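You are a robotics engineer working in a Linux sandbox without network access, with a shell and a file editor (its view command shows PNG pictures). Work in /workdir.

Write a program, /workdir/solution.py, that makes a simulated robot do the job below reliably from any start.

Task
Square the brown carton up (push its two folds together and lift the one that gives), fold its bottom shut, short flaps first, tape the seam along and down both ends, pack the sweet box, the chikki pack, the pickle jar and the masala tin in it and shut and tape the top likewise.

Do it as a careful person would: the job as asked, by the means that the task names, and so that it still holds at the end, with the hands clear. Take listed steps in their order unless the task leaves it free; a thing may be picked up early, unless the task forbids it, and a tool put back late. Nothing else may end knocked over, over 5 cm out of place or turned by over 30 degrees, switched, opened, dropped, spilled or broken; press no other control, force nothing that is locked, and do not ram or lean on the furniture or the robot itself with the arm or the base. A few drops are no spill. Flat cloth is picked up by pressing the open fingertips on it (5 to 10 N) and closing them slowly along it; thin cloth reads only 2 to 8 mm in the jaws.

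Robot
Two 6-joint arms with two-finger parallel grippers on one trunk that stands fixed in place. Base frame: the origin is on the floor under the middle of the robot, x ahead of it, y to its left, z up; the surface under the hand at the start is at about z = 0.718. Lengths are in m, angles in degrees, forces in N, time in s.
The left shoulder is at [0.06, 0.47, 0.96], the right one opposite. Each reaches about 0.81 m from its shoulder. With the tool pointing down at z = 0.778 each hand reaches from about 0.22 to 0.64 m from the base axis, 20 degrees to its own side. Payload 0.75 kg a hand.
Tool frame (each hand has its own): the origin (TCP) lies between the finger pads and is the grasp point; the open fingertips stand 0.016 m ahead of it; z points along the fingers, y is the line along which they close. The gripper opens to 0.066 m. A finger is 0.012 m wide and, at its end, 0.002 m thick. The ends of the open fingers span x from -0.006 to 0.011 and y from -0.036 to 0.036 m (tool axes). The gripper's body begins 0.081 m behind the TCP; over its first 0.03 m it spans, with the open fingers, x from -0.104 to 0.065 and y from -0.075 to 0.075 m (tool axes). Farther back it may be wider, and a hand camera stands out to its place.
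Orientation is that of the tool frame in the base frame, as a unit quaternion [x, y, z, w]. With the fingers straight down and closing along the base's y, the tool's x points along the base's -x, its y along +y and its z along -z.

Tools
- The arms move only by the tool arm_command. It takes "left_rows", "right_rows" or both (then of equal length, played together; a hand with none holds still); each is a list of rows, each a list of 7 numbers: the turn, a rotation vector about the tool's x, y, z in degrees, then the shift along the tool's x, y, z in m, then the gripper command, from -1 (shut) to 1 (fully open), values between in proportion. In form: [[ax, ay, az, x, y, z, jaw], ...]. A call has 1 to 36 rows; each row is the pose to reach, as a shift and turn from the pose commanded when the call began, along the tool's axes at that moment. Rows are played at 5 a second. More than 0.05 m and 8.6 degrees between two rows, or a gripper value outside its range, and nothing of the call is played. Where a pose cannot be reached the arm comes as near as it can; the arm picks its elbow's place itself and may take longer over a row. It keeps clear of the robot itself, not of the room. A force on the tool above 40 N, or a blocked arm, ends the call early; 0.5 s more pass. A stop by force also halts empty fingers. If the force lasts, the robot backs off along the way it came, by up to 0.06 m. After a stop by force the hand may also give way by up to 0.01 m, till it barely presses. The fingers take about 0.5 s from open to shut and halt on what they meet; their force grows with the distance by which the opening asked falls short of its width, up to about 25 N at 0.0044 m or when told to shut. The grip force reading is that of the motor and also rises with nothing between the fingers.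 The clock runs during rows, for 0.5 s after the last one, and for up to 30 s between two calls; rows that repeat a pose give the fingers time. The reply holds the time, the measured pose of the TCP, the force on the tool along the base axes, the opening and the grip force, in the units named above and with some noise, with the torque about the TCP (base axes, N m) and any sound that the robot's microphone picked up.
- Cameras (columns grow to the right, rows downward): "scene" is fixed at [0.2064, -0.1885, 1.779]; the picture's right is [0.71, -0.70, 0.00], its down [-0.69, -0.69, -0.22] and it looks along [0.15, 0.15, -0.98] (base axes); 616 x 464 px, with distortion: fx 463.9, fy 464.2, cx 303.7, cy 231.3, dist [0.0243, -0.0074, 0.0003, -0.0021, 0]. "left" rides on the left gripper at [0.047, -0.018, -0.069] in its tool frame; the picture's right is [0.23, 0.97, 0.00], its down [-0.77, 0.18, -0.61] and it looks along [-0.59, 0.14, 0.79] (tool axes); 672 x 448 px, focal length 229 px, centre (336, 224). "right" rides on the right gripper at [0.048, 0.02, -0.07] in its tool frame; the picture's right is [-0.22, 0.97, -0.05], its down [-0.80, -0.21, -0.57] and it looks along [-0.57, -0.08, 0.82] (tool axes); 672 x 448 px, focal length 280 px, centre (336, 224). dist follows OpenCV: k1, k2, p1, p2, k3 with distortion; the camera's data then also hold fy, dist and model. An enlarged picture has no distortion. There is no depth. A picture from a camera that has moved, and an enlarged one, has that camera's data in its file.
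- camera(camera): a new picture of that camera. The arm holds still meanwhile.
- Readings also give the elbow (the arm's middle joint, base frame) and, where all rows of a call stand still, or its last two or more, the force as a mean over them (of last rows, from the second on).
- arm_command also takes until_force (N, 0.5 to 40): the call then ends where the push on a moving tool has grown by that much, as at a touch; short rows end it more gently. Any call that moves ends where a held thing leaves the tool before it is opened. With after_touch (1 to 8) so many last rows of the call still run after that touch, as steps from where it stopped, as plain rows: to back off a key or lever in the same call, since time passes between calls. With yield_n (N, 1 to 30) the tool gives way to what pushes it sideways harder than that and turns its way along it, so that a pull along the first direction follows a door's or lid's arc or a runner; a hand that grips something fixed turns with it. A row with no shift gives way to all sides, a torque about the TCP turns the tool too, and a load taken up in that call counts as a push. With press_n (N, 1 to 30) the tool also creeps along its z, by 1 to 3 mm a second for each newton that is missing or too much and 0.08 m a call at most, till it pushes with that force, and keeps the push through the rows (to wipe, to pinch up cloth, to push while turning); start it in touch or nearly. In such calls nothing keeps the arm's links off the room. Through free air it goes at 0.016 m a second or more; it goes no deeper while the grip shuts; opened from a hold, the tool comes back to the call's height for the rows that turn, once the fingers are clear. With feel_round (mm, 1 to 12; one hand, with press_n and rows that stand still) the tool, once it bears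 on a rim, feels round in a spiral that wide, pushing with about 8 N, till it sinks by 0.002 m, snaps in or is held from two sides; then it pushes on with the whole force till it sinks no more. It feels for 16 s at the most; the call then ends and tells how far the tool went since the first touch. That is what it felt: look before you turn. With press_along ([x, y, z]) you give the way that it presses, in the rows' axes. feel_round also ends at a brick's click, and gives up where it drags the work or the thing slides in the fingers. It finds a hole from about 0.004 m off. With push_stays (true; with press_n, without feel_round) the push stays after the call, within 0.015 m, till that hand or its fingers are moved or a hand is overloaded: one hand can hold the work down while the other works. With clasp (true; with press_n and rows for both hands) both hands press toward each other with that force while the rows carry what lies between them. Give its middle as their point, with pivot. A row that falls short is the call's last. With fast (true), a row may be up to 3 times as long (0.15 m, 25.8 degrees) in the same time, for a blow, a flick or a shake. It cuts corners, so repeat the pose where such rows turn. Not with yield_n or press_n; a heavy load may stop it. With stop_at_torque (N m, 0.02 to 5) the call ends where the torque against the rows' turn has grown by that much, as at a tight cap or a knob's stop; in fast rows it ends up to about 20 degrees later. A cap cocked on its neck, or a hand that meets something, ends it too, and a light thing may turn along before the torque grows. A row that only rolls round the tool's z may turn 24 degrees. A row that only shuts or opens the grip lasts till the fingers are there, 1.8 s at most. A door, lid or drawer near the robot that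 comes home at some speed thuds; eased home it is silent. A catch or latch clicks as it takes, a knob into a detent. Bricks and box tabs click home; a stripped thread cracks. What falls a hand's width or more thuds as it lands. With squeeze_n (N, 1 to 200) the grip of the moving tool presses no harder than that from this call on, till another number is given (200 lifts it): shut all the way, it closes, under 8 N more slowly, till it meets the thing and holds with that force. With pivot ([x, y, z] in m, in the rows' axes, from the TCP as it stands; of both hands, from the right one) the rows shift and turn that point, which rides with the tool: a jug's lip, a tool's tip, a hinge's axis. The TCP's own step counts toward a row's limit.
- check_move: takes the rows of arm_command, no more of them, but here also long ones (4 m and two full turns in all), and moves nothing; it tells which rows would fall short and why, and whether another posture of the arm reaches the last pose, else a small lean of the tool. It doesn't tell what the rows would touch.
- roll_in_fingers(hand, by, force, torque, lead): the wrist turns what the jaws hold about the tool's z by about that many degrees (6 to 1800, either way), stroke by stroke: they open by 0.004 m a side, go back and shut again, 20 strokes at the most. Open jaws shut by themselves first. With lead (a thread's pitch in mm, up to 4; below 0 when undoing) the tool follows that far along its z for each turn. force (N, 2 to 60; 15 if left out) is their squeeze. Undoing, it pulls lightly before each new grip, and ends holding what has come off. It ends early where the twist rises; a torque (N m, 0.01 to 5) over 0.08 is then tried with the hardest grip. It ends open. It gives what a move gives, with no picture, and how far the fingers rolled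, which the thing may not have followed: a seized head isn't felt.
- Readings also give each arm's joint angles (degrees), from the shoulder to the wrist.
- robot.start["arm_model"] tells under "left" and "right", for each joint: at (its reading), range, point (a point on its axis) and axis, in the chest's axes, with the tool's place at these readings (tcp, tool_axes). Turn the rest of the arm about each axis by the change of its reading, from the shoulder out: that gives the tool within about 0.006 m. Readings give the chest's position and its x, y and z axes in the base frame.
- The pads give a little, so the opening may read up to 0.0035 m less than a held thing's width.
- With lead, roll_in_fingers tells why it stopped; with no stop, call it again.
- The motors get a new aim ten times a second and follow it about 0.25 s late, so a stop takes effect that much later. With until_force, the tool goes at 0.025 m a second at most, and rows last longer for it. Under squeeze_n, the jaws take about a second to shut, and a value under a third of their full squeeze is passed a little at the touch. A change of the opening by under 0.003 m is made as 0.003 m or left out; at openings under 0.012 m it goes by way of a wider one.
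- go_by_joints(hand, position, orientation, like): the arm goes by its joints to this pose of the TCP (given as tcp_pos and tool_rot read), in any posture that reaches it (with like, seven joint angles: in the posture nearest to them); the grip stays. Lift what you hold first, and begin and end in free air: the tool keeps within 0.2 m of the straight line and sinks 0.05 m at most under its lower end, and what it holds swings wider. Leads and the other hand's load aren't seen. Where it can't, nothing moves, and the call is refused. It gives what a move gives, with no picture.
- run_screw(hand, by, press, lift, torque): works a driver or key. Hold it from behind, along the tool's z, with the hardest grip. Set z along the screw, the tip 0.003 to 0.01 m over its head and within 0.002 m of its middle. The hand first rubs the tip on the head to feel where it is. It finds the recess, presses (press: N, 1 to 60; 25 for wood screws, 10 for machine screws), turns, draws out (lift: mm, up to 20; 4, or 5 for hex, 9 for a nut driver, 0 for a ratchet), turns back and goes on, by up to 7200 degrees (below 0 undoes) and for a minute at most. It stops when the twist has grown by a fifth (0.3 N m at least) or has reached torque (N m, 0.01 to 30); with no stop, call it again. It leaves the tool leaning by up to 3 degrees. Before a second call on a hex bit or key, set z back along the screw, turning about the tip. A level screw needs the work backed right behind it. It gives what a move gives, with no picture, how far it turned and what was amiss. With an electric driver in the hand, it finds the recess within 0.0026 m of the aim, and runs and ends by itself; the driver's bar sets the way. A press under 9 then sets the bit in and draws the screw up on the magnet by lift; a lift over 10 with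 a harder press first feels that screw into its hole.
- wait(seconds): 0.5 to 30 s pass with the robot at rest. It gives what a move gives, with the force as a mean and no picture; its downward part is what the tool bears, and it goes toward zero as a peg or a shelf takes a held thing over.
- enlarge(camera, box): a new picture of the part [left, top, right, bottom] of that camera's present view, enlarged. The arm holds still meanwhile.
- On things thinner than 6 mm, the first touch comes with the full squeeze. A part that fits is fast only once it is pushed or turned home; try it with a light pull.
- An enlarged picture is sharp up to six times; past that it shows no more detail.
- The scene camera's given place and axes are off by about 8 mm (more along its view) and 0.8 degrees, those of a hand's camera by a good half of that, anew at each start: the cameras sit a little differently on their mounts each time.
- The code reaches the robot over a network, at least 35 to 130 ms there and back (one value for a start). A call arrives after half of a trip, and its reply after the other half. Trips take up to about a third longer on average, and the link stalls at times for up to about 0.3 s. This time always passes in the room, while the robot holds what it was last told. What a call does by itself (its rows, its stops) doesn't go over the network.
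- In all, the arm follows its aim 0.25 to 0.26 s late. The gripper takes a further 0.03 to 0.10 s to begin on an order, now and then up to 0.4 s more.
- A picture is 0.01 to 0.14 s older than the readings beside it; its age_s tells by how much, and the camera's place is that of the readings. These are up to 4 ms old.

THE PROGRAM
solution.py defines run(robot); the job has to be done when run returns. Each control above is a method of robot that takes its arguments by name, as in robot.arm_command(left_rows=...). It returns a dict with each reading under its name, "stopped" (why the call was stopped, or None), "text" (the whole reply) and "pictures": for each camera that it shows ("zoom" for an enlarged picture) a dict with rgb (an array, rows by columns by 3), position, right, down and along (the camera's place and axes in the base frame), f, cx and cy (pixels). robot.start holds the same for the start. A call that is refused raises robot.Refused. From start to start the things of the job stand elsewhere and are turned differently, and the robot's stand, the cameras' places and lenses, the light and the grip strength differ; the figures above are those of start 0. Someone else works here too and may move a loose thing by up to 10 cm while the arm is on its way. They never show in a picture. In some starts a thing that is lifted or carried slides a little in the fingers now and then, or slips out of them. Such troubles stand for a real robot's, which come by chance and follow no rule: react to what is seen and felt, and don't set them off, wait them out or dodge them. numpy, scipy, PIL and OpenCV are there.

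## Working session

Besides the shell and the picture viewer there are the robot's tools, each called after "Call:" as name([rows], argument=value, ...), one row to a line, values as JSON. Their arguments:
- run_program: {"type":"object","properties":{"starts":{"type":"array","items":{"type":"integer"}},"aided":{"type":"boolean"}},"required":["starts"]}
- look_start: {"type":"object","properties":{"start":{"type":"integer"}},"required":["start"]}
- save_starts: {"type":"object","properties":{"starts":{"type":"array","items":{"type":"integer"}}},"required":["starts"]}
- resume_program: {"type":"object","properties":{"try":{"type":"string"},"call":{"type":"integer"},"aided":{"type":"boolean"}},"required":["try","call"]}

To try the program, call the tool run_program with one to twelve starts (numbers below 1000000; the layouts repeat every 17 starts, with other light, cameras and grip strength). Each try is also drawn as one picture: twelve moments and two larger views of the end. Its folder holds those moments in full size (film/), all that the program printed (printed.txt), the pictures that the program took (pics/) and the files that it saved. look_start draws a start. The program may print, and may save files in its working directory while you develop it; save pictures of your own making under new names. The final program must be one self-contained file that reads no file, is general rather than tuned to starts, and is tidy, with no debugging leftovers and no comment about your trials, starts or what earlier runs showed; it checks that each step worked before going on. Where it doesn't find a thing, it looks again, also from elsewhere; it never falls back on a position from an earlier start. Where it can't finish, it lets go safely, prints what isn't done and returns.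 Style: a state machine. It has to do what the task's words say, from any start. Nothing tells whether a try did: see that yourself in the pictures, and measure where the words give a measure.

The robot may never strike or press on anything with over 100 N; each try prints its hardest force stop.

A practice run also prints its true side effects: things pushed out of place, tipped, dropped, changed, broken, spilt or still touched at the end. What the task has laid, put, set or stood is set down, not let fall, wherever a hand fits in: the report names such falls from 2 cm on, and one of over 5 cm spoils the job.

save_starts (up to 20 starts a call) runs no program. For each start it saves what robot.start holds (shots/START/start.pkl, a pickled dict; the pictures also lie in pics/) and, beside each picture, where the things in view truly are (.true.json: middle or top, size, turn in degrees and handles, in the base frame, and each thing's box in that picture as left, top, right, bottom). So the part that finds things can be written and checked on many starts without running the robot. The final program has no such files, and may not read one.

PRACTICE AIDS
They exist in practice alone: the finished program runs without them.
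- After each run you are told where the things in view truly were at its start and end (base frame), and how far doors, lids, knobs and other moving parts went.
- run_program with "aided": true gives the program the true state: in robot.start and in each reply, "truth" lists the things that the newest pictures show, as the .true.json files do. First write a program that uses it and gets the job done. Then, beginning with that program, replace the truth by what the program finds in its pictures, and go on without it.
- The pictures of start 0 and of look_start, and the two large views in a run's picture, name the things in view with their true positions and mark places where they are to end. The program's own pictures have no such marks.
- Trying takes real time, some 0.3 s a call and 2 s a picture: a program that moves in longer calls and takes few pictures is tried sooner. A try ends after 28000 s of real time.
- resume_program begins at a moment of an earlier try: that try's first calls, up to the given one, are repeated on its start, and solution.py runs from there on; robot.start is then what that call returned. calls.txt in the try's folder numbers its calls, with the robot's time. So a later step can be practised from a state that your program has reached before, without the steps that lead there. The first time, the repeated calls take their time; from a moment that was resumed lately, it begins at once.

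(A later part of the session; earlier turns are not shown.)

```bash
cd /workdir && cat src/arms.py src/eyes.py
```

```text
# ---------------------------------------------------------------- the arms

class Trouble(Exception):
    """A step did not go as planned."""


TIP = vec(0.004, 0.0, 0.016)
OPEN = 0.066
STIFFNESS = vec(220, 160, 400, 55, 120, 23)
PLATFORM = (pose((-0.1, 0, 0.81)), vec(0.28, 0.61, 0.025))


def twist(p):
    return pose(p[:3], cv2.Rodrigues(np.radians(p[3:6]))[0])


def hand_balls(width):
    """Balls (x, y, z, radius) that fill the gripper, in the tool's axes."""
    balls = [(0.054, 0, -0.082, 0.017), (0.03, 0, -0.09, 0.012), (-0.03, 0, -0.1, 0.016), (-0.055, 0, -0.125, 0.018),
             (-0.075, 0, -0.122, 0.026), (-0.097, 0, -0.113, 0.026), (0, 0, -0.125, 0.034), (0, 0, -0.16, 0.034)]
    balls += [(0, y, -0.092, 0.024) for y in (-0.058, -0.03, 0, 0.03, 0.058)]
    finger = [(0.004, 0.001, 0.012, 0.004), (0.004, 0.004, 0.001, 0.008), (0.003, 0.008, -0.013, 0.011),
              (0.01, 0.012, -0.03, 0.011), (-0.007, 0.012, -0.03, 0.011), (0.016, 0.016, -0.053, 0.015), (-0.015, 0.016, -0.055, 0.015)]
    return np.array(balls + [(x, s * (y + width / 2), z, r) for x, y, z, r in finger for s in (1, -1)])


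def box_gap(balls, box):
    """The least distance from balls to a box, given as its pose and half sizes."""
    d = np.abs((balls[:, :3] - box[0][:3, 3]) @ box[0][:3, :3]) - box[1]
    return (np.linalg.norm(np.maximum(d, 0), axis=1) + np.minimum(d.max(1), 0) - balls[:, 3]).min()


def ball_gap(a, b):
    return (np.linalg.norm(a[:, None, :3] - b[:, :3], axis=2) - a[:, None, 3] - b[:, 3]).min()


class Arm:
    """One arm: its readings, how it truly stands, and how it answers a command."""

    def __init__(self, hand):
        self.hand = hand
        self.calibrate(np.zeros(18))
        self.bracket = self.mount = np.eye(4)
        self.jaw = 1.0
        self.way = np.zeros(6)
        self.trim = np.zeros(6)
        self.weight = (0.0, np.zeros(3))
        self.push = (np.zeros(3), TIP)
        self.held = np.zeros((0, 4))
        self.sure = False

    def calibrate(self, p):
        at = pose(shoulder(self.hand))
        self.base, self.zero, self.flange = at @ twist(p[:6]) @ inv(at), p[6:12], twist(p[12:18])

    def read(self, reply):
        h = self.hand
        self.q = np.delete(np.asarray(reply[h + '_joint angles'], float), 2)
        self.reading = pose(reply[h + '_tcp_pos'], Rotation.from_quat(reply[h + '_tool_rot']).as_matrix())
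        self.force = np.asarray(reply.get(h + '_mean force', reply[h + '_wrist_force']), float)
        self.width = reply[h + '_grip_width']

    def tool_at(self, q):
        return self.base @ forward(self.hand, q + self.zero)[0] @ self.flange

    def truly(self, q, reading):
        return self.base @ forward(self.hand, q + self.zero)[0] @ inv(forward(self.hand, q)[0]) @ reading @ self.flange

    @property
    def tool(self):
        """Where the tool truly is."""
        return self.truly(self.q, self.reading)

    @property
    def aim(self):
        """Where the tool is meant to be."""
        return self.tool_at(self.goal)

    def solutions(self, T):
        found = postures(self.hand, inv(self.base) @ T @ inv(self.flange))
        return [q - self.zero for q in found if slack(q - self.zero) > 1.5 and q[2] > 20]

    def follow(self, poses, q):
        """The joint path through poses from q on, or None where the arm can't keep to it."""
        path = []
        for T in poses:
            found = self.solutions(T)
            if not found:
                return None
            near = min(found, key=lambda s: np.abs(s - q).sum())
            if np.abs(near - q).max() > 45:
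                return None
            path.append(q := near)
        return path

    def balls(self, q, width=None):
        T, elbow, wrist = forward(self.hand, q + self.zero)
        own = np.vstack([hand_balls(self.width if width is None else width), self.held])
        links = [(*(elbow + (wrist - elbow) * t), r) for t, r in ((0, 0.055), (0.2, 0.04), (0.4, 0.03), (0.6, 0.035), (0.8, 0.042), (1, 0.042))]
        balls = np.vstack([np.c_[apply(T, own[:, :3]), own[:, 3]], links])
        balls[:, :3] = apply(self.base, balls[:, :3])
        return balls

    def order(self, q):
        """The pose to command so that the soft, rubbing joints come to q, bearing the load and the push."""
        self.way = np.clip(self.way + (q - self.goal) / 0.15, -1, 1)
        self.trim *= math.exp(-np.abs(q - self.goal).max() / 25)
        self.goal = q
        T, elbow, wrist = forward(self.hand, q)
        top, side = shoulder(self.hand), SIDE[self.hand]
        out = rot(EZ, -side * q[0]) @ EX
        fore = unit(wrist - elbow)
        pitch = np.cross(EZ, out)
        lever = out @ (elbow - top + 0.65 * (wrist - elbow) + 0.06 * T[:3, 2])
        sag = vec(0, 3.7 * lever, 1.0 * out @ (wrist - elbow), 0, 0.2 * out @ T[:3, 2], 0)
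        rub = vec(0.14, 0.29 + 2.1 * abs(lever), 0.33, 0.15, 0.25, 0.1)
        joints = zip((-side * EZ, pitch, pitch, -side * fore, rot(fore, -side * q[3]) @ pitch, -side * T[:3, 2]),
                     (top, top, elbow, wrist, wrist, wrist))
        efforts = [(self.weight[0] * EZ, apply(T, self.weight[1])), (self.push[0], apply(T, self.push[1]))]
        torque = np.array([sum(axis @ np.cross(at - point, force) for force, at in efforts) for axis, point in joints])
        return forward(self.hand, q - sag + rub * self.way + self.trim + np.degrees(torque / STIFFNESS))[0]


class Body:
    """Both arms, moved in true base coordinates."""

    def __init__(self, robot):
        self.robot = robot
        self.arms = {h: Arm(h) for h in HANDS}
        self.table = 0.735
        self.things = {}
        self.take(robot.start)
        for arm in self.arms.values():
            self.guess_command(arm)

    def __getitem__(self, hand):
        return self.arms[hand]

    def take(self, reply):
        self.reply = reply
        for arm in self.arms.values():
            arm.read(reply)

    @staticmethod
    def guess_command(arm):
        arm.goal, arm.way, arm.trim, arm.sure = arm.q, np.zeros(6), np.zeros(6), False
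        arm.push = (np.zeros(3), TIP)
        arm.command = arm.order(arm.q)

    def rest(self, seconds=0.5):
        self.take(self.robot.wait(seconds=seconds))

    def play(self, paths, opening=None, **options):
        """Send joint paths of equal length, one row for each posture unless the step is too long."""
        orders = {h: [self[h].command] + [self[h].order(q) for q in path] for h, path in paths.items()}
        rows = {h: [] for h in paths}
        for i in range(len(next(iter(paths.values())))):
            gaps = [gap(o[i], o[i + 1]) for o in orders.values()]
            n = max(1, *(math.ceil(max(d / 0.048, a / 8.3)) for d, a in gaps))
            for h, o in orders.items():
                rows[h] += [blend(o[i], o[i + 1], (k + 1) / n) for k in range(n)]
        count = len(next(iter(rows.values())))
        size = math.ceil(count / math.ceil(count / 36))
        jaws = {h: np.linspace(self[h].jaw, self[h].jaw if opening is None else 2 * opening / OPEN - 1, count + 1)[1:] for h in rows}
        for first in range(0, count, size):
            args = {}
            for h in rows:
                steps = [inv(self[h].command) @ T for T in rows[h][first:first + size]]
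                args[h + '_rows'] = [np.r_[rotvec(D[:3, :3]), D[:3, 3], jaw].tolist() for D, jaw in zip(steps, jaws[h][first:])]
                self[h].jaw = args[h + '_rows'][-1][6]
            self.take(self.robot.arm_command(**args, **options))
            for h in rows:
                self[h].command = rows[h][first:first + size][-1]
            if self.reply['stopped']:
                for h in rows:
                    self.guess_command(self[h])
                    self[h].command = self[h].reading
                raise Trouble('a move was stopped: ' + str(self.reply['stopped']))

    def move(self, left=None, right=None, speed=0.08, spin=30.0, settle=0.0, **options):
        """Straight moves through the given poses, both hands in step."""
        ways = {h: [p] if isinstance(p, np.ndarray) else list(p) for h, p in zip(HANDS, (left, right)) if p is not None}
        legs = max(map(len, ways.values()))
        ways = {h: [self[h].aim] + w + w[-1:] * (legs - len(w)) for h, w in ways.items()}
        poses = {h: [] for h in ways}
        for i in range(legs):
            n = max(1, *(math.ceil(5 * max(d / speed, a / spin) - 0.2) for d, a in (gap(w[i], w[i + 1]) for w in ways.values())))
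            for h, w in ways.items():
                poses[h] += [blend(w[i], w[i + 1], (k + 1) / n) for k in range(n)]
        paths = {h: self[h].follow(p, self[h].goal) for h, p in poses.items()}
        for h, path in paths.items():
            if path is None:
                raise Trouble(f'the {h} hand cannot reach along its path')
        self.play(paths, **options)
        if settle:
            self.settle(*ways, within=settle)

    def settle(self, *hands, within=0.0015):
        """In free air, trim the command until the hands are where they are meant to be."""
        for _ in range(3):
            off = [h for h in hands if gap(self[h].tool, self[h].aim)[0] > within]
            if not off:
                break
            for h in off:
                arm = self[h]
                path = arm.follow([arm.tool], arm.q)
                miss = arm.goal - (path[0] if path and abs(arm.q[4]) > 10 else arm.q)
                arm.way = np.where(np.abs(miss) > 0.12, np.sign(miss), arm.way)
                arm.trim = np.clip(arm.trim + 0.8 * miss * (np.abs(miss) > 0.12), -2, 2)
            self.play({h: [self[h].goal] * 2 for h in off})

    def grip(self, hand, opening, squeeze=200):
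        arm = self[hand]
        arm.jaw = 2 * opening / OPEN - 1
        self.play({hand: [arm.goal] * (3 if squeeze == 200 else 7)}, squeeze_n=squeeze)
        return arm.width

    def press(self, hand, force, at=TIP, rows=3):
        """Lean on what the tool's point `at` touches with about this force, until told otherwise."""
        arm = self[hand]
        arm.push = (np.asarray(force, float), np.asarray(at, float))
        self.play({hand: [arm.goal] * rows})

    def room(self, hand, q, width=None, skip=()):
        """The least distance between the arm in posture q and everything else."""
        balls = self[hand].balls(q, width)
        other = self[HANDS[hand == 'left']]
        gaps = [box_gap(balls, box) for name, box in self.things.items() if name not in skip]
        gaps.append(box_gap(balls, PLATFORM) - 0.005)
        if 'table' not in skip:
            gaps.append((balls[:, 2] - balls[:, 3]).min() - self.table)
        if 'arm' not in skip:
            gaps.append(ball_gap(balls, other.balls(other.goal)) - 0.01)
        return min(gaps)

    def route(self, hand, goal, margin=0.03):
        """Postures between which the arm can swing freely, from where it is to the goal."""
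        start = self[hand].goal
        ends = [(q, min(self.room(hand, q), margin) - 0.003) for q in (start, goal)]

        def free(a, b):
            n = math.ceil(np.abs((b - a) * (1, 1, 1, 0.4, 0.5, 0.4)).max() / 2.5)
            for k in sorted(range(1, n + 1), key=lambda k: -(k & -k)):
                q = a + (b - a) * k / n
                if self.room(hand, q) < min(margin, *(room + 0.0008 * np.abs(q - end).max() for end, room in ends)):
                    return False
            return True

        if free(start, goal):
            return [start, goal]
        rng = np.random.default_rng(0)
        reached = ([[start]], [[goal]])
        for attempt in range(900):
            side = attempt % 2
            way = reached[side][rng.integers(len(reached[side])) if attempt > 60 else 0]
            toward = (goal, start)[side] - way[-1]
            q = way[-1] + toward * rng.uniform(0, 0.7) + rng.normal(0, 1, 6) * vec(10, 8, 10, 15, 15, 15) * min(0.3 + attempt / 80, 2.5)
            q[1] -= rng.uniform(0, 25)
            q = np.clip(q, np.maximum(JOINT_LO + 5, vec(-60, -45, 25, -175, -175, -175)), np.minimum(JOINT_HI - 5, vec(95, 65, 150, 175, 175, 175)))
            if not free(way[-1], q):
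                continue
            reached[side].append(way + [q])
            for rest in sorted(reached[1 - side], key=lambda w: np.abs(w[-1] - q).sum())[:3]:
                if free(q, rest[-1]):
                    whole = (way + [q] + rest[::-1])[::1 - 2 * side]
                    short = [0]
                    while short[-1] < len(whole) - 1:
                        i = short[-1]
                        short.append(next(j for j in range(len(whole) - 1, i, -1) if j == i + 1 or free(whole[i], whole[j])))
                    return [whole[i] for i in short]
        raise Trouble(f'no free way for the {hand} arm')

    def posture_for(self, hand, poses):
        """The joint path through these poses that suits the arm best, or None."""
        arm = self[hand]
        fine = [poses[0]]
        for A, B in zip(poses, poses[1:]):
            d, a = gap(A, B)
            n = max(1, math.ceil(max(d / 0.02, a / 8)))
            fine += [blend(A, B, (k + 1) / n) for k in range(n)]
        paths = [p for p in (arm.follow(fine, q) for q in arm.solutions(poses[0])) if p]
        return min(paths, key=lambda p: np.abs(p[0] - arm.goal).sum() + 2 * abs(p[0][3]), default=None)

    def travel(self, hand, target, then=()):
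        """Go round everything to a pose, in a posture from which the poses in `then` can follow; or to a posture."""
        arm = self[hand]
        if target.ndim == 2:
            path = self.posture_for(hand, [target, *then])
            if path is None:
                raise Trouble(f'the {hand} hand cannot reach its work')
            target = path[0]
        if not arm.sure and self.room(hand, arm.goal) > 0.02:
            T = arm.order(arm.goal)
            self.take(self.robot.go_by_joints(hand=hand, position=T[:3, 3].tolist(), like=np.insert(arm.goal, 2, 0).tolist(),
                                              orientation=Rotation.from_matrix(T[:3, :3]).as_quat().tolist()))
            arm.command, arm.sure = T, True
        stops = self.route(hand, target)
        pace = 0.6 if len(arm.held) else 1.0
        path = []
        for a, b in zip(stops, stops[1:]):
            probes = [forward(hand, a + (b - a) * k / 6)[0] for k in range(7)]
            worst = max(max(d / 0.044, t / 7.8) for d, t in map(gap, probes, probes[1:]))
            n = max(1, math.ceil(max(6 * worst, np.abs(b - a).max() / 10) / pace))
            path += [a + (b - a) * k / n for k in [0.4, *range(1, n), n - 0.3, n]]
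        self.play({hand: path + path[-1:]})
        if np.abs(arm.q - arm.goal).max() > 12 or gap(arm.tool, arm.aim)[0] > 0.025:
            self.guess_command(arm)
            raise Trouble(f'the {hand} arm did not arrive')


# ---------------------------------------------------------------- looking

REST = vec(-10, -10, 85, 0, 100, 0)
CELL = 0.004
FLOOR_PLAN = np.stack(np.meshgrid(np.arange(0.1, 1.0, CELL), np.arange(-0.9, 0.8, CELL), indexing='ij'), -1)


def plan_of(view, image, z, outside=0.0):
    """A picture laid out on the floor plan, for things at the height z."""
    pts = np.dstack([FLOOR_PLAN, np.full(FLOOR_PLAN.shape[:2], z)])
    return sample(image, view.project(pts), outside)


def finger_parts(width):
    """Each finger's wedge and root, in the tool's axes."""
    tip = block((-0.00107, 0.0093), (0, 0.0005), (0.016,))
    middle = block((-0.0165, 0.0204), (0.004, 0.0211), (-0.034,))
    root = block((-0.028, 0.028), (0.007, 0.0265), (-0.057, -0.07))
    return [(np.vstack([middle, end]) + (0, width / 2, 0)) * (1, s, 1) for end in (tip, root) for s in (1, -1)]


class Eyes:
    def __init__(self, body):
        self.body = body
        self.fix = np.eye(4)
        pictures = body.robot.start['pictures']
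        self.whole = View(pictures['scene'])
        for h in HANDS:
            body[h].bracket = body[h].mount = inv(body[h].reading) @ View(pictures[h]).given

    def viewpoints(self, hand, target, near, far, count=60):
        """Free postures from which the hand's camera sees the target."""
        arm, rng, found = self.body[hand], np.random.default_rng(1), []
        for _ in range(2500):
            away = rot(EZ, rng.uniform(-180, 180)) @ rot(EY, rng.uniform(0, 55)) @ EZ
            R = axes(-away, rot(EZ, rng.uniform(-180, 180)) @ EX) @ rot(EY, 20)
            eye = target + away * rng.uniform(near, far)
            if box_gap(np.c_[np.linspace(target, eye, 12), np.zeros(12)], PLATFORM) < 0.06:
                continue
            found += [q for q in arm.solutions(placed(R, arm.mount[:3, 3], eye))
                      if slack(q) > 10 and 30 < q[2] < 135 and abs(q[4]) > 15 and abs(q[3]) < 100 and self.body.room(hand, q) > 0.04]
            if len(found) >= count:
                break
        return found
```

```bash
cd /workdir && cat src/dev.py dv.py exp/s1.py mk.py
```

```text
import pickle, traceback, time
np.set_printoptions(precision=4, suppress=True, linewidth=200)
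_LOG = []
_CALLS = []


def log(*a):
    _LOG.append(f'[{len(_CALLS)+CALL0}] ' + ' '.join(str(x) for x in a))


class Spy:
    def __init__(self, robot):
        self._r = robot
        self.start = robot.start
        self.Refused = robot.Refused
        self.truth = {t['name']: t for t in robot.start.get('truth', [])}

    def __getattr__(self, name):
        f = getattr(self._r, name)

        def g(**kw):
            try:
                r = f(**kw)
            except self.Refused as e:
                _CALLS.append((name, kw, {'refused': str(e)}))
                log('REFUSED', name, e)
                raise
            rec = {k: v for k, v in r.items() if k != 'pictures'}
            rec['pictures'] = {c: {k: v for k, v in p.items() if k != 'rgb'} for c, p in r.get('pictures', {}).items()}
            _CALLS.append((name, kw, rec))
            self.fresh = set()
            for line in r['text'].split('\n'):
                if name in ('arm_command', 'wait', 'go_by_joints') and not line.startswith(('time_s', 'left_', 'right_', 'chest', 'left joints allow', 'right joints allow', 'pictures')):
                    log('TEXT', line)
            for t in r.get('truth', []):
                self.truth[t['name']] = t
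                self.fresh.add(t['name'])
            return r
        return g

    def angles(self):
        return ' '.join(''.join(w[0] for w in n.split()[2:]).upper() + f"={t['now']:.0f}" + ('' if n in self.fresh else '?')
                        for n, t in sorted(self.truth.items()) if abs(t.get('now', 0)) > 1.5 and 'back wall' not in n and 'right wall' not in n)

    def thing(self, n):
        t = self.truth.get(n)
        return None if t is None else f"{n}{'' if n in self.fresh else '?'} c={t['centre']} yaw={t['yaw']} tilt={t['tilt']} z={t['foot_top_z']}"


def rep(A, h, tag=''):
    T, C = A.tool(h), A.cmd[h]
    log(tag, h[0].upper(), 'p', T[:3, 3].round(3), 'err', ((T[:3, 3] - C[:3, 3]) * 1000).round(1), rotvec(T[:3, :3] @ C[:3, :3].T).round(1),
        'F', A.force(h), 'w', A.width(h), A.last[h + '_grasp_force'])


_MARKS = {}


def mark(name, state):
    _MARKS[name] = (len(_CALLS) + CALL0, pickle.dumps(state))
    log('MARK', name)


def run(robot):
    spy = Spy(robot)
    try:
        main(spy)
    except Exception:
        log(traceback.format_exc())
        print(traceback.format_exc()[-150:])
    finally:
        open('log.txt', 'w').write('\n'.join(_LOG) + '\n')
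        pickle.dump(_CALLS, open('calls.pkl', 'wb'))
        pickle.dump(_MARKS, open('marks.pkl', 'wb'))


def box_at(robot, X, half):
    p = SCENE; d = np.asarray(X) - p['position']; z = d @ p['along']
    u = p['cx'] + p['f'] * (d @ p['right']) / z; v = p['cy'] + p['f'] * (d @ p['down']) / z; h = half * p['f'] / z; w = h * 616 / 464
    u = min(max(u, w), 616 - w); v = min(max(v, h), 464 - h)
    return [int(u - w), int(v - h), int(u + w), int(v + h)]


SCENE = None


def snap(robot, X, half=0.2):
    global SCENE
    if SCENE is None:
        SCENE = robot.start.get('pictures', {}).get('scene') or robot.camera(camera='scene')['pictures']['scene']
    return robot.enlarge(camera='scene', box=box_at(robot, X, half))


def rp(B, h, tag=''):
    a = B[h]; T, C = a.tool, a.aim
    log(tag, h[0].upper(), 'tip', (apply(T, TIP) - EZ * B.table).round(3), 'err', ((T[:3, 3] - C[:3, 3]) * 1000).round(1),
        rotvec(T[:3, :3] @ C[:3, :3].T).round(1), 'F', a.force.round(0), 'w', a.width, 'q', a.q.round(0).astype(int))


def truth_boxes(robot, B, extra=None):
    for n, t in {**(extra or {}), **robot.truth}.items():
        if 'foot_top_z' in t and n != 'brown carton':
            B.things[n] = (pose(t['centre'], rot(EZ, t['yaw'])), np.array(t['size']) / 2)


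def dev_body(robot, cal):
    if STATE is not None:
        B, tr, ex = pickle.loads(STATE)
        B2 = Body.__new__(Body); B2.__dict__.update(B); B2.robot = robot
        for h in HANDS:
            a = Arm.__new__(Arm); a.__dict__.update(B2.arms[h]); B2.arms[h] = a
        robot.truth = {**tr, **robot.truth}; robot.fresh = set()
        return B2, ex
    B = Body(robot)
    for h in HANDS:
        B[h].calibrate(np.array(cal[h][0])); B[h].mount = np.array(cal[h][1])
    B.table = cal['carton'][3]
    truth_boxes(robot, B, cal['truth'])
    return B, None


def dmark(name, B, ex=None):
    B.rest()
    d = {k: v for k, v in B.__dict__.items() if k not in ('robot', 'reply')}
    d['arms'] = {h: a.__dict__ for h, a in B.arms.items()}
    mark(name, (d, B.robot.truth, ex))


def lean(d, el):
    return axes(d * cosd(el) - EZ * sind(el), np.cross(EZ, d))


def lw(robot):
    return max((robot.truth[n]['now'] for n in ('brown carton left wall', 'brown carton right wall') if n in robot.fresh), default=-1)


CO = vec(-0.001, 0, 0.016)


def true_walls(robot):
    """name -> (middle, inward normal) of a standing carton, from the truth"""
    tr = robot.truth
    P = {k: np.array(tr[n]['centre']) for k, n in dict(F='brown carton', B='brown carton back wall', L='brown carton left wall', R='brown carton right wall').items()}
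    c = sum(P.values()) / 4
    out = {}
    for k, along in (('F', P['R'] - P['L']), ('B', P['R'] - P['L']), ('L', P['B'] - P['F']), ('R', P['B'] - P['F'])):
        n = unit(np.cross(EZ, along)); n *= np.sign(n @ (c - P[k]))
        out[k] = (P[k] + EZ * (LONG_RIM if k in 'FB' else SHORT_RIM), n)
    return c, out


def hand_parts(width, cam=(0.05, 0.0, -0.069)):
    P = {}
    for s, nm in ((1, '+'), (-1, '-')):
        tip = block((-0.0011, 0.0093), (0, 0.002), (0.016,)); mid = block((-0.0165, 0.0204), (0.004, 0.0224), (-0.034,)); root = block((-0.028, 0.028), (0.007, 0.0265), (-0.057, -0.075))
        P['tip' + nm] = (np.vstack([tip, mid]) + (0, width / 2, 0)) * (1, s, 1)
        P['root' + nm] = (np.vstack([root, mid]) + (0, width / 2, 0)) * (1, s, 1)
    P['rail'] = block((-0.038, 0.032), (-0.075, 0.075), (-0.078, -0.105))
    P['d405'] = block((-0.055, -0.115), (-0.022, 0.022), (-0.095, -0.14))
    P['cube'] = block((-0.006, 0.019), (-0.014, 0.014), (-0.003, -0.024)) + cam
    P['body'] = block((-0.025, 0.025), (-0.03, 0.03), (-0.105, -0.23))
    return P


def hull_dist(A, B):
    D = (A[:, None] - B).reshape(-1, 3)
    w = optimize.nnls(np.vstack([D.T, np.full(len(D), 10.0)]), vec(0, 0, 0, 10.0))[0]
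    return np.linalg.norm(w @ D / w.sum())


def near(A, B, limit=0.012):
    out = []
    for a, pa in A.items():
        for b, pb in B.items():
            if np.maximum(pa.min(0) - pb.max(0), pb.min(0) - pa.max(0)).max() < limit and (d := hull_dist(pa, pb)) < limit:
                out.append(f'{a}/{b}:{d*1000:.0f}')
    return ' '.join(out)


def at(T, parts):
    return {k: apply(T, p) for k, p in parts.items()}


def box_parts(up=(0, 0, 0, 0), down=(0, 0, 0, 0)):
    """in the rim frame; order left, far, right, near"""
    names = [p + s for p in ('w', 'f', 'leg') for s in 'LFRN']
    return {n: p - EZ * LONG_RIM for n, p in zip(names, carton_parts(90, up, down))}


def true_rim(robot, near_yaw):
    tr = robot.truth
    f = tr['brown carton']; c = np.array(tr['brown carton inside top']['centre']) if 'brown carton inside top' in tr else true_walls(robot)[0]
    yaw = near_yaw + (f['yaw'] - near_yaw + 90) % 180 - 90
    return pose((c[0], c[1], f['centre'][2] + LONG_RIM), rot(EZ, yaw))


def stat(B, t):
    r = B.robot
    log(t, r.angles(), r.thing('brown carton')[12:-16], [((B[h].tool - B[h].aim)[:3, 3] * 1000).round().astype(int).tolist() for h in HANDS])


ROLLER=vec(0.1055,-0.061,0.029)
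def work(at,head,pitch):
    t=rot(EZ,head)@EX; l=np.cross(EZ,t)
    R=rot(l,-pitch)@np.column_stack([-(EZ+t)/2**.5,(EZ-t)/2**.5,l])
    return placed(R,ROLLER,at)


def gun_in_hand(B,H):
    g=B.robot.truth['red tape gun']; T=inv(B['right'].tool@inv(H))
    log('gun', 'red tape gun' in B.robot.fresh, ((apply(T,g['centre'])-(-0.0365,-0.0087,0.029))*1000).round(),(apply(T,g['handles'][0])*1000).round(),g['yaw'],g['tilt'],B['right'].width)


def true_hold(B,H):
    g=B.robot.truth['red tape gun']; T=B['right'].tool; P=pose((-0.069,-0.024,0.018))
    def G(p): return T@inv(H)@P@twist(p)@inv(P)
    def f(p):
        M=G(p)
        return np.r_[(apply(M,(-0.0365,-0.0087,0.029))-g['centre'])/0.0007,(apply(M,(-0.13,-0.0245,0.029))-g['handles'][0])/0.0007,
            (math.degrees(math.acos(M[2,2]))-g['tilt'])/0.4,wrap(heading(M[:3,0])-g['yaw'])*math.hypot(*M[:2,0])/0.4,p[:3]/0.003,p[3]/1,p[4]/10,p[5]/3]
    r=optimize.least_squares(f,np.zeros(6)); log('hold',(r.x*(1e3,1e3,1e3,1,1,1)).round(1),round(r.cost,1),g['tilt'])
    return inv(G(r.x))@T


def look_from(B, hand, eye, target, ups=(0, 180, 90, -90, 45, -45, 135, -135)):
    """dev: bring the hand's camera near eye, looking at target"""
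    s = SIDE[hand]
    cz = unit(vec(-0.58, 0.11 * s, 0.805)); cp = vec(0.047, -0.019 * s, -0.069)
    C = axes(cz, EY)
    for a in ups:
        z = unit(np.asarray(target) - eye)
        R = axes(z, np.cross(EZ, z)) @ rot(EZ, a + 180) @ C.T
        T = placed(R, cp, eye)
        p = B.posture_for(hand, [T])
        if p is not None and B.room(hand, p[0]) > 0.015:
            B.travel(hand, T)
            return B.robot.camera(camera=hand)
    log('no look', eye)
import sys,json,glob,pickle,os
sys.path.insert(0,'/workdir/src')
from kin import *
exec(open('/workdir/src/vis.py').read())
from PIL import Image
np.set_printoptions(precision=4,suppress=True,linewidth=200)
def rundir(n=None):
    if isinstance(n,tuple): return glob.glob(f'/workdir/runs/{n[0]:03d}_*start{n[1]}')[0]
    return sorted(glob.glob('/workdir/runs/*'),key=lambda s:int(os.path.basename(s).split('_')[0]))[-1] if n is None else glob.glob(f'/workdir/runs/{n:03d}_*')[0]
def loadpic(f):
    f=f.rsplit('.',1)[0]
    p={k:(np.array(v) if isinstance(v,list) else v) for k,v in json.load(open(f+'.json')).items()}
    p['rgb']=np.array(Image.open(f+'.png').convert('RGB')); return p
def campose(p):
    R=np.column_stack([p['right'],p['down'],p['along']]);U,_,V=np.linalg.svd(R)
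    return pose(p['position'],U@V)
def proj(p,X,C=None):
    c=apply(inv(campose(p) if C is None else C),X); x=c[...,0]/c[...,2]; y=c[...,1]/c[...,2]
    if 'dist' in p:
        k1,k2,p1,p2,k3=p['dist']; r=x*x+y*y; g=1+k1*r+k2*r*r+k3*r**3
        x,y=x*g+2*p1*x*y+p2*(r+2*x*x),y*g+p1*(r+2*y*y)+2*p2*x*y
    return np.stack([p['cx']+p['f']*x,p['cy']+p.get('fy',p['f'])*y],-1)
def back(p,uv,z):
    C=campose(p); d=C[:3,:3]@vec((uv[0]-p['cx'])/p['f'],(uv[1]-p['cy'])/p['f'],1)
    return C[:3,3]+d*(z-C[2,3])/d[2]
def ortho(p,o,ex,ey,xr,yr,res=0.0005,grid=0.01,gamma=1.0):
    xs=np.arange(xr[0],xr[1],res); ys=np.arange(yr[1],yr[0],-res)
    X=o+xs[None,:,None]*ex+ys[:,None,None]*ey
    uv=proj(p,X).astype(np.float32)
    im=cv2.remap(p['rgb'],uv[...,0],uv[...,1],cv2.INTER_CUBIC)
    im=(255*(im/255.)**gamma).astype(np.uint8)
    if grid:
        ov=im.copy()
        for k in range(int(np.ceil(xr[0]/grid)),int(xr[1]/grid)+1):
            c=int(round((k*grid-xr[0])/res)); cv2.line(ov,(c,0),(c,im.shape[0]),(255,255,0) if k%5==0 else (0,255,255),1)
        for k in range(int(np.ceil(yr[0]/grid)),int(yr[1]/grid)+1):
            c=int(round((yr[1]-k*grid)/res)); cv2.line(ov,(0,c),(im.shape[1],c),(255,255,0) if k%5==0 else (0,255,255),1)
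        im=cv2.addWeighted(im,0.75,ov,0.25,0)
        for k in range(int(np.ceil(xr[0]/grid)),int(xr[1]/grid)+1):
            if k%5==0: cv2.putText(im,f'{k*grid*1000:.0f}',(int((k*grid-xr[0])/res)+2,12),0,0.4,(255,255,0))
        for k in range(int(np.ceil(yr[0]/grid)),int(yr[1]/grid)+1):
            if k%5==0: cv2.putText(im,f'{k*grid*1000:.0f}',(2,int((yr[1]-k*grid)/res)-2),0,0.4,(255,255,0))
    return im
def save(ims,f='/workdir/tmp/a.png',cols=None):
    if isinstance(ims,np.ndarray): ims=[ims]
    cols=cols or len(ims); w=max(i.shape[1] for i in ims); h=max(i.shape[0] for i in ims)
    M=np.zeros((h*((len(ims)+cols-1)//cols),w*cols,3),np.uint8)
    for k,i in enumerate(ims): M[k//cols*h:k//cols*h+i.shape[0],k%cols*w:k%cols*w+i.shape[1]]=i if i.ndim==3 else i[...,None]
    Image.fromarray(M).save(f)
def pics(n=None,kind=''):
    return sorted(glob.glob(rundir(n)+f'/pics/*{kind}.png'),key=lambda s:int(os.path.basename(s).split('_')[0]))
def calls(n=None): return pickle.load(open(rundir(n)+'/calls.pkl','rb'))
def toolof(r,h): return pose(r[h+'_tcp_pos'],Rotation.from_quat(r[h+'_tool_rot']).as_matrix())

def overlay(view,parts,edges=None,col=(0,255,0)):
    im=np.clip(view.rgb,0,255).astype(np.uint8).copy()
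    for p in outline(view,parts,2)[2]: im[int(round(p[1])),int(round(p[0]))]=col
    if edges is not None:
        for p in edges[2]:
            cv2.circle(im,(int(round(p[0])),int(round(p[1]))),1,(255,0,255),-1)
    return im
def alltruth(s):
    T={}
    for c in ['scene','left','right']:
        for t in json.load(open(f'/workdir/shots/{s}/pics/000_{c}.true.json'))['things']: T[t['name']]=t
    return T

FLATNAMES={'brown carton':0,'brown carton right wall':1,'brown carton back wall':2,'brown carton left wall':3,'brown carton front top flap':4,'brown carton right top flap':5,'brown carton back top flap':6,'brown carton left top flap':7,'brown carton front bottom flap':8,'brown carton right bottom flap':9,'brown carton back bottom flap':10,'brown carton left bottom flap':11}
def trueflat(T):
    flat=carton_parts(2.1)
    return optimize.least_squares(lambda p:np.concatenate([apply(lying(*p),flat[i].mean(0))-T[n]['centre'] for n,i in FLATNAMES.items() if n in T]),[0.45,0,-90,0.71]).x
#parts kin vis arms eyes dev
def main(robot):
    B=Body(robot); E=Eyes(B)
    B.things={'low':(pose((0.5,0,0.75)),vec(0.5,1,0.05)),'far':(pose((0.82,0,0.85)),vec(0.2,0.7,0.15))}
    for h in sorted(HANDS,key=lambda h:-abs(B[h].tool[1,3])): B.travel(h,REST)
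    v=View(robot.camera(camera='scene')['pictures']['scene'])
    for X in ((0.45,0.2,0.72),(0.42,-0.3,0.72),(0.75,-0.1,0.72)): snap(robot,X,0.28)
    v.white=np.median(plan_of(v,v.tint,0.72)[50:125,100:300].reshape(-1,2),0)
    card=plan_of(v,card_map(v),0.72); best=(-1e9,)
    g=(np.indices((131,131)).transpose(1,2,0)-65)*CELL
    for yaw in range(-180,0,3):
        d=(np.abs(g@rot(EZ,yaw)[:2,:2])-(0.187,0.131)).max(2)
        s=cv2.filter2D(card,-1,np.where(d<0,1.0,-1.0*(d<0.02)).astype(np.float32),borderType=cv2.BORDER_CONSTANT)
        best=max(best,(s.max(),yaw,*FLOOR_PLAN.reshape(-1,2)[s.argmax()]))
    log(best); o=vec(*best[2:],0.72); W=vec(1.5,1.5,1,1,1,0.5)
    for h in HANDS:
        Q=E.viewpoints(h,o,0.26,0.45,80); log(len(Q)); pick=[min(Q,key=lambda q:np.abs(q-REST).sum())]
        while len(pick)<13: pick.append(max(Q,key=lambda q:min(np.linalg.norm((q-p)*W) for p in pick)))
        for part in (pick[:8],pick[8:]):
            while part:
                q=part.pop(int(np.argmin([np.abs(p-B[h].goal).max() for p in part])))
                B.travel(h,q); robot.camera(camera=h); log('cal',h)
        B.travel(h,REST)
    B.things={}; truth_boxes(robot,B); B.table=robot.truth['sweet box']['foot_top_z'][0]
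    B.things.setdefault('leaflet',(pose((0.82,-0.2,0.85)),vec(0.2,0.3,0.15)))
    for n in ('sweet box','chikki pack','pickle jar','masala tin'):
        t=robot.truth[n]
        yaws=[t['yaw'],t['yaw']+180] if 'box' in n or 'pack' in n else [0,180]
        opts=[(abs(q[5]),i,q) for i,a in enumerate(yaws) for q in B['left'].solutions(placed(rot(EZ,a)@axes(-EZ,EY),TIP,(*t['centre'][:2],B.table+0.11))) if q[4]>0]
        q=min(opts)[2] if opts else min(E.viewpoints('left',vec(*t['centre']),0.16,0.25,20),key=lambda q:np.abs(q-B['left'].goal).sum())
        B.travel('left',q); robot.camera(camera='left'); log('good',n)
    B.travel('left',REST)
    if 'red tape gun' not in robot.truth:
        B.travel('right',E.viewpoints('right',vec(0.4,-0.6,0.72),0.3,0.4,5)[0]); robot.camera(camera='right'); log('search')
    Q=E.viewpoints('right',vec(*robot.truth['red tape gun']['centre']),0.2,0.3,20); Q.sort(key=lambda q:np.abs(q-REST).sum())
    for q in (Q[0],Q[5]): B.travel('right',q); robot.camera(camera='right'); log('gun')
    pickle.dump(robot.truth,open('truth.pkl','wb'))
#!/usr/bin/env python3
"""mk.py exp.py [run mark] : build solution.py from parts"""
import sys,pickle,glob,re
exp=open(sys.argv[1]).read()
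m=re.match(r'#parts (.*)',exp)
parts=m.group(1).split() if m else ['kin','arms0','dev']
src=''.join(open(f'src/{p}.py').read() for p in parts)
call0,state=0,None
if len(sys.argv)>2:
    d=glob.glob(f'runs/{int(sys.argv[2]):03d}_*')[0]
    call0,state=pickle.load(open(d+'/marks.pkl','rb'))[sys.argv[3]]
    print('resume',d,'call',call0)
src+=f'\nCALL0={call0}\nSTATE={state!r}\n'+exp
open('solution.py','w').write(src)
compile(src,'solution.py','exec')
```

```bash
cd /workdir && for f in e6 e8 e9 e14 e20 e25; do echo "=== $f"; cat exp/$f.py; done
```

```text
=== e6
#parts kin vis arms dev devcal
def main(robot):
    cal=CAL[2]; B,ex=dev_body(robot,cal)
    def lw(): return max((robot.truth[n]['now'] for n in ('brown carton left wall','brown carton right wall') if n in robot.fresh),default=-1)
    def st(t): log(t,'LW',lw(),robot.thing('brown carton'))
    zt=B.table; t=robot.truth['brown carton']; yaw=t['yaw']
    o=vec(*t['centre'][:2],zt); u=rot(EZ,yaw)@EX; v=np.cross(EZ,u)
    P=lambda a,b,z:o+a*u+b*v+z*EZ
    def lean(d,el):
        z=d*cosd(el)-EZ*sind(el)
        return axes(z,np.cross(EZ,d))
    CO=vec(-0.001,0,0.016)
    B.things['carton']=(pose(P(0.075,0,0.006),rot(EZ,yaw)),vec(0.185,0.131,0.007))
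    L=placed(lean(u,84),CO,P(-0.115,0,0.0005))
    B.travel('left',shifted(L,EZ*0.04-u*0.01)); B.settle('left'); B.move(left=[shifted(L,-u*0.01),L],speed=0.04); rp(B,'left')
    R=lambda r,a,el=50:placed(lean(-u,el),CO,P(0.11+r*cosd(a),0,0.0037+r*sind(a)))
    B.travel('right',shifted(R(0.165,1),EZ*0.04)); B.settle('right'); B.move(right=[R(0.165,0.8),R(0.149,0.8)],speed=0.04); rp(B,'right'); st('down')
    def RR(a,el,up):
        own=CO+vec(-0.294,0,-0.956)*up
        return placed(lean(-u,el),own,P(0.1137+0.15*cosd(a),0,0.0037+0.15*sind(a))),own
    for f,a,el,up,ell in ((5,2,50,0.005,84),(11,2,50,0.005,84),(11,5,50,0.005,84),(11,9,52,0.005,84),(9,14,56,0.006,84),(7,22,64,0.007,84),(5,35,75,0.009,84),(4,50,85,0.011,70),(3,70,90,0.012,52),(2,85,95,0.012,40),(2,95,95,0.012,38)):
        R_,own=RR(a,el,up); d=unit(-u*(0.22+0.15*cosd(a))-EZ*0.15*sind(a))
        B['left'].push=(u*f-EZ*3,CO); B['right'].push=(d*f,own)
        L=placed(lean(u,ell),CO,P(-0.115,0,0.0104*cosd(ell)))
        B.move(left=L,right=R_,speed=0.01+a*0.001); rp(B,'right',f); st(a)
        if a in (50,95): robot.camera(camera='right'); snap(robot,P(0.075,0,0.05))
    dmark('sq',B); B['right'].push=(0*u,CO)
    for a in (88,80,70,60,50):
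        B.move(right=RR(a,90,0.012)[0],speed=0.04); st(a)
    B.rest(10); st('rest'); B.rest(20); st('rest'); log(robot.angles()); snap(robot,P(0.075,0,0.05))
    dmark('sq2',B)
=== e8
#parts kin vis arms dev devcal
def main(robot):
    cal=CAL[2]; B,ex=dev_body(robot,cal)
    def st(t): log(t,'LW',lw(robot),robot.thing('brown carton'))
    zt=B.table; yaw=-86.5
    o=vec(0.433,0.001,zt); u=rot(EZ,yaw)@EX; v=np.cross(EZ,u)
    P=lambda a,b,z:o+a*u+b*v+z*EZ
    HK=vec(0.004,-0.0337,0.004)
    def RR(a,el=78):
        return placed(axes(-u*cosd(el)-EZ*sind(el),-u),HK,P(0.1137+0.15*cosd(a),0,0.0037+0.15*sind(a)))
    B.move(right=[shifted(B['right'].aim,u*0.03-EZ*0.02),shifted(B['right'].aim,u*0.04+EZ*0.04)]); st('free')
    B.move(right=[shifted(RR(37),u*0.02+EZ*0.04),shifted(RR(37),u*0.01),RR(37)]); st('on')
    for f,a in ((3,50),(3,70),(2,88)):
        d=unit(-u*(0.22+0.15*cosd(a))-EZ*0.15*sind(a))
        B['right'].push=(d*f,HK)
        B.move(right=RR(a),speed=0.06); rp(B,'right',f); st(a)
    B.press('right',-u*2-EZ*8,HK); rp(B,'right'); st('pressed')
    B['left'].push=(0*u,CO); L=B['left'].aim
    B.move(left=[shifted(L,-u*0.05+EZ*0.01),placed(lean(u,60),TIP,P(-0.28,0,0.1))]); st('left away'); rp(B,'right'); snap(robot,P(0,0,0.1))
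    dmark('sq',B)
    for a in (100,110,120,130):
        B.move(right=RR(a),speed=0.05); rp(B,'right'); st(a)
    snap(robot,P(0,0,0.1))
    B['right'].push=(-u*2-EZ*4,HK)
    for a in (110,90,80,70,60,50):
        B.move(right=RR(a),speed=0.05); st(a)
        if a==80:
            B['right'].push=(0*u,HK); B.move(right=shifted(RR(70),EZ*0.03),speed=0.03); st('let go'); B.rest(20); st('rest'); break
=== e9
#parts kin vis arms dev devcal
def main(robot):
    cal=CAL[2]; B,ex=dev_body(robot,cal)
    def st(t): log(t,'LW',lw(robot),robot.thing('brown carton'))
    zt=B.table; yaw=-86.5
    o=vec(0.433,0.001,zt); u=rot(EZ,yaw)@EX; v=np.cross(EZ,u)
    P=lambda a,b,z:o+a*u+b*v+z*EZ
    HK=vec(0.004,-0.0337,0.004)
    def RR(a,el=78):
        return placed(axes(-u*cosd(el)-EZ*sind(el),-u),HK,P(0.1137+0.15*cosd(a),0,0.0037+0.15*sind(a)))
    B['right'].push=(-u*2-EZ*5,HK)
    B.move(right=[RR(a) for a in (100,110,120,130)],speed=0.05); st('over')
    B.press('right',-EZ*15,HK); st('hard')
    B['right'].push=(-u*2-EZ*4,HK)
    B.move(right=[RR(a) for a in (120,110,100,90,80)],speed=0.05)
    B['right'].push=(0*u,HK); B.move(right=shifted(RR(70),EZ*0.04),speed=0.03); st('let go')
    B.things['carton']=(pose(P(0.01,0,0.08),rot(EZ,yaw)),vec(0.13,0.131,0.08))
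    B.move(right=shifted(RR(70),EZ*0.06+u*0.15))
    dmark('tube',B)
    box=B.things.pop('red tape gun')
    for el,gx in ((70,-0.069),(50,-0.069)):
        g=robot.truth['red tape gun']; R=rot(EZ,g['yaw']); G=pose(vec(*g['centre'][:2],zt)-R@vec(-0.0365,-0.0087,0),R)
        T=G@placed(lean(EX,el),(0.004,0,0.006),(gx,-0.024,0.018))
        B.travel('right',shifted(T,EZ*0.07-R@EX*0.005)); B.settle('right'); log(robot.thing('red tape gun'))
        B.move(right=[shifted(T,-R@EX*0.005),T],speed=0.05); rp(B,'right'); B.grip('right',0); rp(B,'right'); log(robot.thing('red tape gun'))
        robot.camera(camera='right')
        B.move(right=shifted(T,EZ*0.04),speed=0.03); rp(B,'right'); log(robot.thing('red tape gun')); B.rest(10); rp(B,'right'); log(robot.thing('red tape gun'),B.reply['right_grasp_force'])
        robot.camera(camera='right')
        B.move(right=shifted(T,EZ*0.003),speed=0.03); B.grip('right',OPEN); B.move(right=shifted(T,EZ*0.07-R@EX*0.01)); log(robot.thing('red tape gun'))
=== e14
#parts kin vis arms dev devcal
def main(robot):
    cal=CAL[2]; B,ex=dev_body(robot,cal)
    def st(t): log(t,robot.angles(),robot.thing('brown carton')[12:])
    zt=B.table; yaw=-86.3; u=rot(EZ,yaw)@EX; v=np.cross(EZ,u)
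    edge=vec(0.435,-0.019,0.865)-v*0.1312
    hd=rot(EZ,28)@v
    def T(d,el): return placed(axes(hd*cosd(el)-EZ*sind(el),-EZ),TIP,edge+hd*d)
    way=[shifted(T(-0.035,42),EZ*0.03),T(0,30),T(0.03,20),T(0.055,3)]
    G=way[-1]; W=pose(edge+v*0.1312,np.column_stack([u,-EZ,v]))   # back wall frame
    def Wt2(t,s,z): return pose(W[:3,3]*(1,1,0)*(1-s)+vec(0.465,-0.05,0)*s+EZ*(zt+z),rot(EZ,yaw*(1-s)-90*s)@rot(EX,-90-90*t))
    rel=inv(W)@G
    turn=[Wt2(t,s,z)@rel for t,s,z in ((0,0,0.17),(0.17,0.1,0.2),(0.33,0.3,0.215),(0.5,0.5,0.22),(0.67,0.7,0.21),(0.83,0.9,0.185),(1,1,0.16),(1,1,0.132))]
    log(np.array(B.posture_for('right',way+turn))[::6].round(0))
    B.grip('right',0.04); B.travel('right',way[0],way[1:]+turn); B.settle('right')
    B.move(right=way[1:],speed=0.05)
    B.grip('right',0); st('pinched')
    B['right'].weight=(1.0,vec(0,0,0.06))
    B.move(right=turn[:2],speed=0.05); st('up')
    B.move(right=turn[2:-1],speed=0.08,spin=25); st('turned')
    B.move(right=turn[-1],speed=0.03); st('down'); rp(B,'right')
    B['right'].weight=(0.0,vec(0,0,0.06))
    B.grip('right',0.04); B.move(right=shifted(turn[-1],-turn[-1][:3,2]*0.08)); st('stood')
    tr=robot.truth
    c=(np.array(tr['brown carton']['centre'])+np.array(tr['brown carton back wall']['centre']))/2
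    B.things['carton']=(pose(c,rot(EZ,tr['brown carton']['yaw'])),vec(0.125,0.08,0.131)); log(c)
    dmark('stood',B)
    if tr['brown carton']['tilt']<80: return
    op=lw(robot); y0=tr['brown carton']['yaw']
    x=rot(EZ,y0)@EX
    def P(s,a,r=0.05,el=45):
        n=rot(EZ,y0+90-op)@EX*s
        h=c-x*s*0.112+EZ*0.0518
        return placed(lean(n,el),TIP,h+r*(n*sind(a)+EZ*cosd(a))+(-n*cosd(a)+EZ*sind(a))*0.005)
    for h,s in (('left',1),('right',-1)):
        B.grip(h,0.05); B.travel(h,P(s,-20),[P(s,a) for a in (0,45,90,110)]); B.settle(h)
    for a in (0,10,20,30,45,60,75,90):
        B.move(left=P(1,a),right=P(-1,a),speed=0.04); st(a)
    snap(robot,c)
    B.move(left=[P(1,a) for a in (70,50,30)],right=[P(-1,a) for a in (70,50,30)]); st('rel')
    B.move(left=[P(1,a) for a in (50,70,90,110)],right=[P(-1,a) for a in (50,70,90,110)],speed=0.05); st('110'); rp(B,'left'); rp(B,'right')
    robot.camera(camera='right')
    B.move(left=[P(1,a) for a in (90,70,50,30)],right=[P(-1,a) for a in (90,70,50,30)]); st('rel')
    dmark('short',B,c)
=== e20
#parts kin vis arms dev devcal
def main(robot):
    cal=CAL[2]; B,ex=dev_body(robot,cal)
    def st(t): log(t,robot.angles(),robot.thing('brown carton')[12:-16],[((B[h].tool-B[h].aim)[:3,3]*1000).round().astype(int).tolist() for h in HANDS])
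    c,W=true_walls(robot)
    x=rot(EZ,-88)@EX
    def P(s,X,z,el,*_):
        n=x*s
        return placed(lean(n,el),vec(0.0093,0,0.016),c-n*0.112+EZ*0.0518+n*X/1000+EZ*z/1000)
    steps=[(-12,105,-17,0),(22,89,-17,0),(42,76,-17,4),(58,58,-17,4),(68,40,-10,4),(72,24,3,4),(66,12,12,4),(55,2,20,5),(45,-2,30,5),(45,25,30,2),(35,70,30,0),(45,40,20,3),(48,15,20,5),(45,-2,30,5),(42,-10,38,6),(37,-18,46,7),(30,-24,55,8),(24,-28,62,8),(40,0,45,2),(40,30,35,0),(30,70,30,0)]
    for h,s in (('left',1),('right',-1)):
        B.grip(h,0.066); B.travel(h,P(s,*steps[0]),[P(s,*a) for a in steps]); B.settle(h)
    for a in steps[1:]:
        for h in HANDS: B[h].push=(-EZ*a[3],TIP)
        B.move(left=P(1,*a),right=P(-1,*a),speed=0.03,spin=20); st(a)
        if a[1]==-28: snap(robot,c)
        if a is steps[8]: dmark('held',B,c)
    B.move(left=P(1,0,110,40),right=P(-1,0,110,40)); snap(robot,c)
    dmark('short',B,c)
=== e25
#parts kin vis arms dev devcal
def main(robot):
    cal=CAL[2]; B,ex=dev_body(robot,cal); zt=B.table
    K0=true_rim(robot,-89)
    B.things['carton']=(K0@pose((0,0,-LONG_RIM)),vec(0.115,0.08,0.131))
    def P(s,X,z): return K0@placed(axes(EY*sind(10)-EZ*cosd(10),-EX),TIP,(-s*(0.1118-X/1000),0.026,z/1000-0.0039))
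    for h,s in (('left',1),('right',-1)):
        B.grip(h,0.045); B.travel(h,P(s,14,105)); B.settle(h)
    for X,z in ((14,20),(14,-10),(10,-22),(3,-27)):
        for h in HANDS: B[h].push=(-EZ*(3 if z<0 else 0),TIP)
        B.move(left=P(1,X,z),right=P(-1,X,z),speed=0.04); stat(B,z)
    for h in HANDS: B.grip(h,0); stat(B,(B['left'].width,B['right'].width))
    for h in HANDS: B.grip(h,0.045)
    for h in HANDS: B[h].push=(0*EZ,TIP)
    B.move(left=[P(1,14,-10),P(1,14,105)],right=[P(-1,14,-10),P(-1,14,105)],speed=0.05); stat(B,'free')
    B.move(left=P(1,-150,120))
    K=pose((0.38,-0.09,K0[2,3]),rot(EZ,-15))
    def G(d): return placed(axes(-EZ,EY),TIP,(0,-0.0775,FLAP-d))
    way=[K0@G(-0.03),K0@G(0.055),shifted(K0@G(0.055),EZ*0.008),shifted(K@G(0.055),EZ*0.008),K@G(0.055),K@G(-0.03)]
    B.grip('right',0.04); B.travel('right',way[0],way[1:]); B.settle('right')
    B.move(right=way[1],speed=0.05); B.grip('right',0); stat(B,'pinched')
    B.move(right=way[2:5],speed=0.05); stat(B,'turned'); B.grip('right',0.04); B.move(right=way[5]); stat(B,'free')
    if robot.fresh: K=true_rim(robot,-15); log(K[:3,3])
    B.things['carton']=(K@pose((0,0,-LONG_RIM)),vec(0.115,0.08,0.131))
    def P(s,X,z,el,*_):
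        n=-EY*s
        return K@placed(lean(n,el),vec(0.0093,0,0.016),-n*0.0769+n*X/1000+EZ*z/1000)
    steps=[(-12,105,-17,0),(22,89,-17,0),(42,76,-17,5),(58,58,-17,6),(68,40,-10,6),(70,24,3,6),(64,12,12,6),(55,2,20,8),(50,0,25,9),(45,25,30,2),(35,70,30,0)]
    for h,s in (('left',1),('right',-1)):
        B.grip(h,0.066); B.travel(h,P(s,*steps[0]),[P(s,*a) for a in steps]); B.settle(h)
    for a in steps[1:]:
        for h in HANDS: B[h].push=(-EZ*a[3],TIP)
        B.move(left=P(1,*a),right=P(-1,*a),speed=0.03,spin=20); stat(B,a)
    B.move(left=P(1,0,110,30),right=P(-1,0,110,30))
    K=true_rim(robot,-15); B.things['carton']=(K@pose((0,0,-LONG_RIM-0.012)),vec(0.115,0.08,0.12))
    g=robot.truth['red tape gun']; R=rot(EZ,g['yaw']); G=pose(vec(*g['centre'][:2],zt)-R@vec(-0.0365,-0.0087,0),R)
    def hold(el): return placed(lean(EX,el)@rot(EZ,180),(0.004,0,0.006),(-0.069,-0.024,0.018))
    H=hold(46); T=G@H
    W=work(vec(0.51,-0.2,zt+0.2),164,20)@H
    way=[shifted(T,EZ*0.07-R@EX*0.005),shifted(T,-R@EX*0.005),T,shifted(T,EZ*0.04),shifted(T,EZ*0.1)]
    B.grip('right',OPEN); B.travel('right',way[0],way[1:]); B.settle('right'); log(robot.thing('red tape gun'))
    box=B.things.pop('red tape gun')
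    B.move(right=way[1:3],speed=0.05); rp(B,'right'); B.grip('right',0); rp(B,'right'); gun_in_hand(B,H)
    B['right'].weight=(3.0,apply(inv(H),(-0.01,-0.01,0.029)))
    B.move(right=way[3],speed=0.03); gun_in_hand(B,H); B.move(right=way[4]); gun_in_hand(B,H); B.rest(3); rp(B,'right'); gun_in_hand(B,H)
    B['right'].held=np.c_[apply(inv(H),[(0,0,0.029),(0.09,-0.05,0.029)]),(0.06,0.04)]
    B.travel('right',W); rp(B,'right'); gun_in_hand(B,H)
    H=placed(lean(EX,39)@rot(EZ,180),(0.004,0,0.006),(-0.0715,-0.026,0.018))
    def L(y,z,el,*_): return K@placed(lean(-EY,el)@rot(EZ,180),CO,(-0.03,y/1000,z/1000))
    steps=[(-32,75,17,0),(-32,52,17,2),(-28,35,17,5),(-18,18,19,7),(-10,2,23,10)]
    B.travel('left',L(*steps[0]),[L(*a) for a in steps]); B.settle('left')
    for a in steps[1:]:
        B['left'].push=(-EZ*a[3],TIP); B.move(left=L(*a),speed=0.03); stat(B,a)
    K=true_rim(robot,-15); log(K[:3,3]); dmark('held',B,(K,H,G))
```

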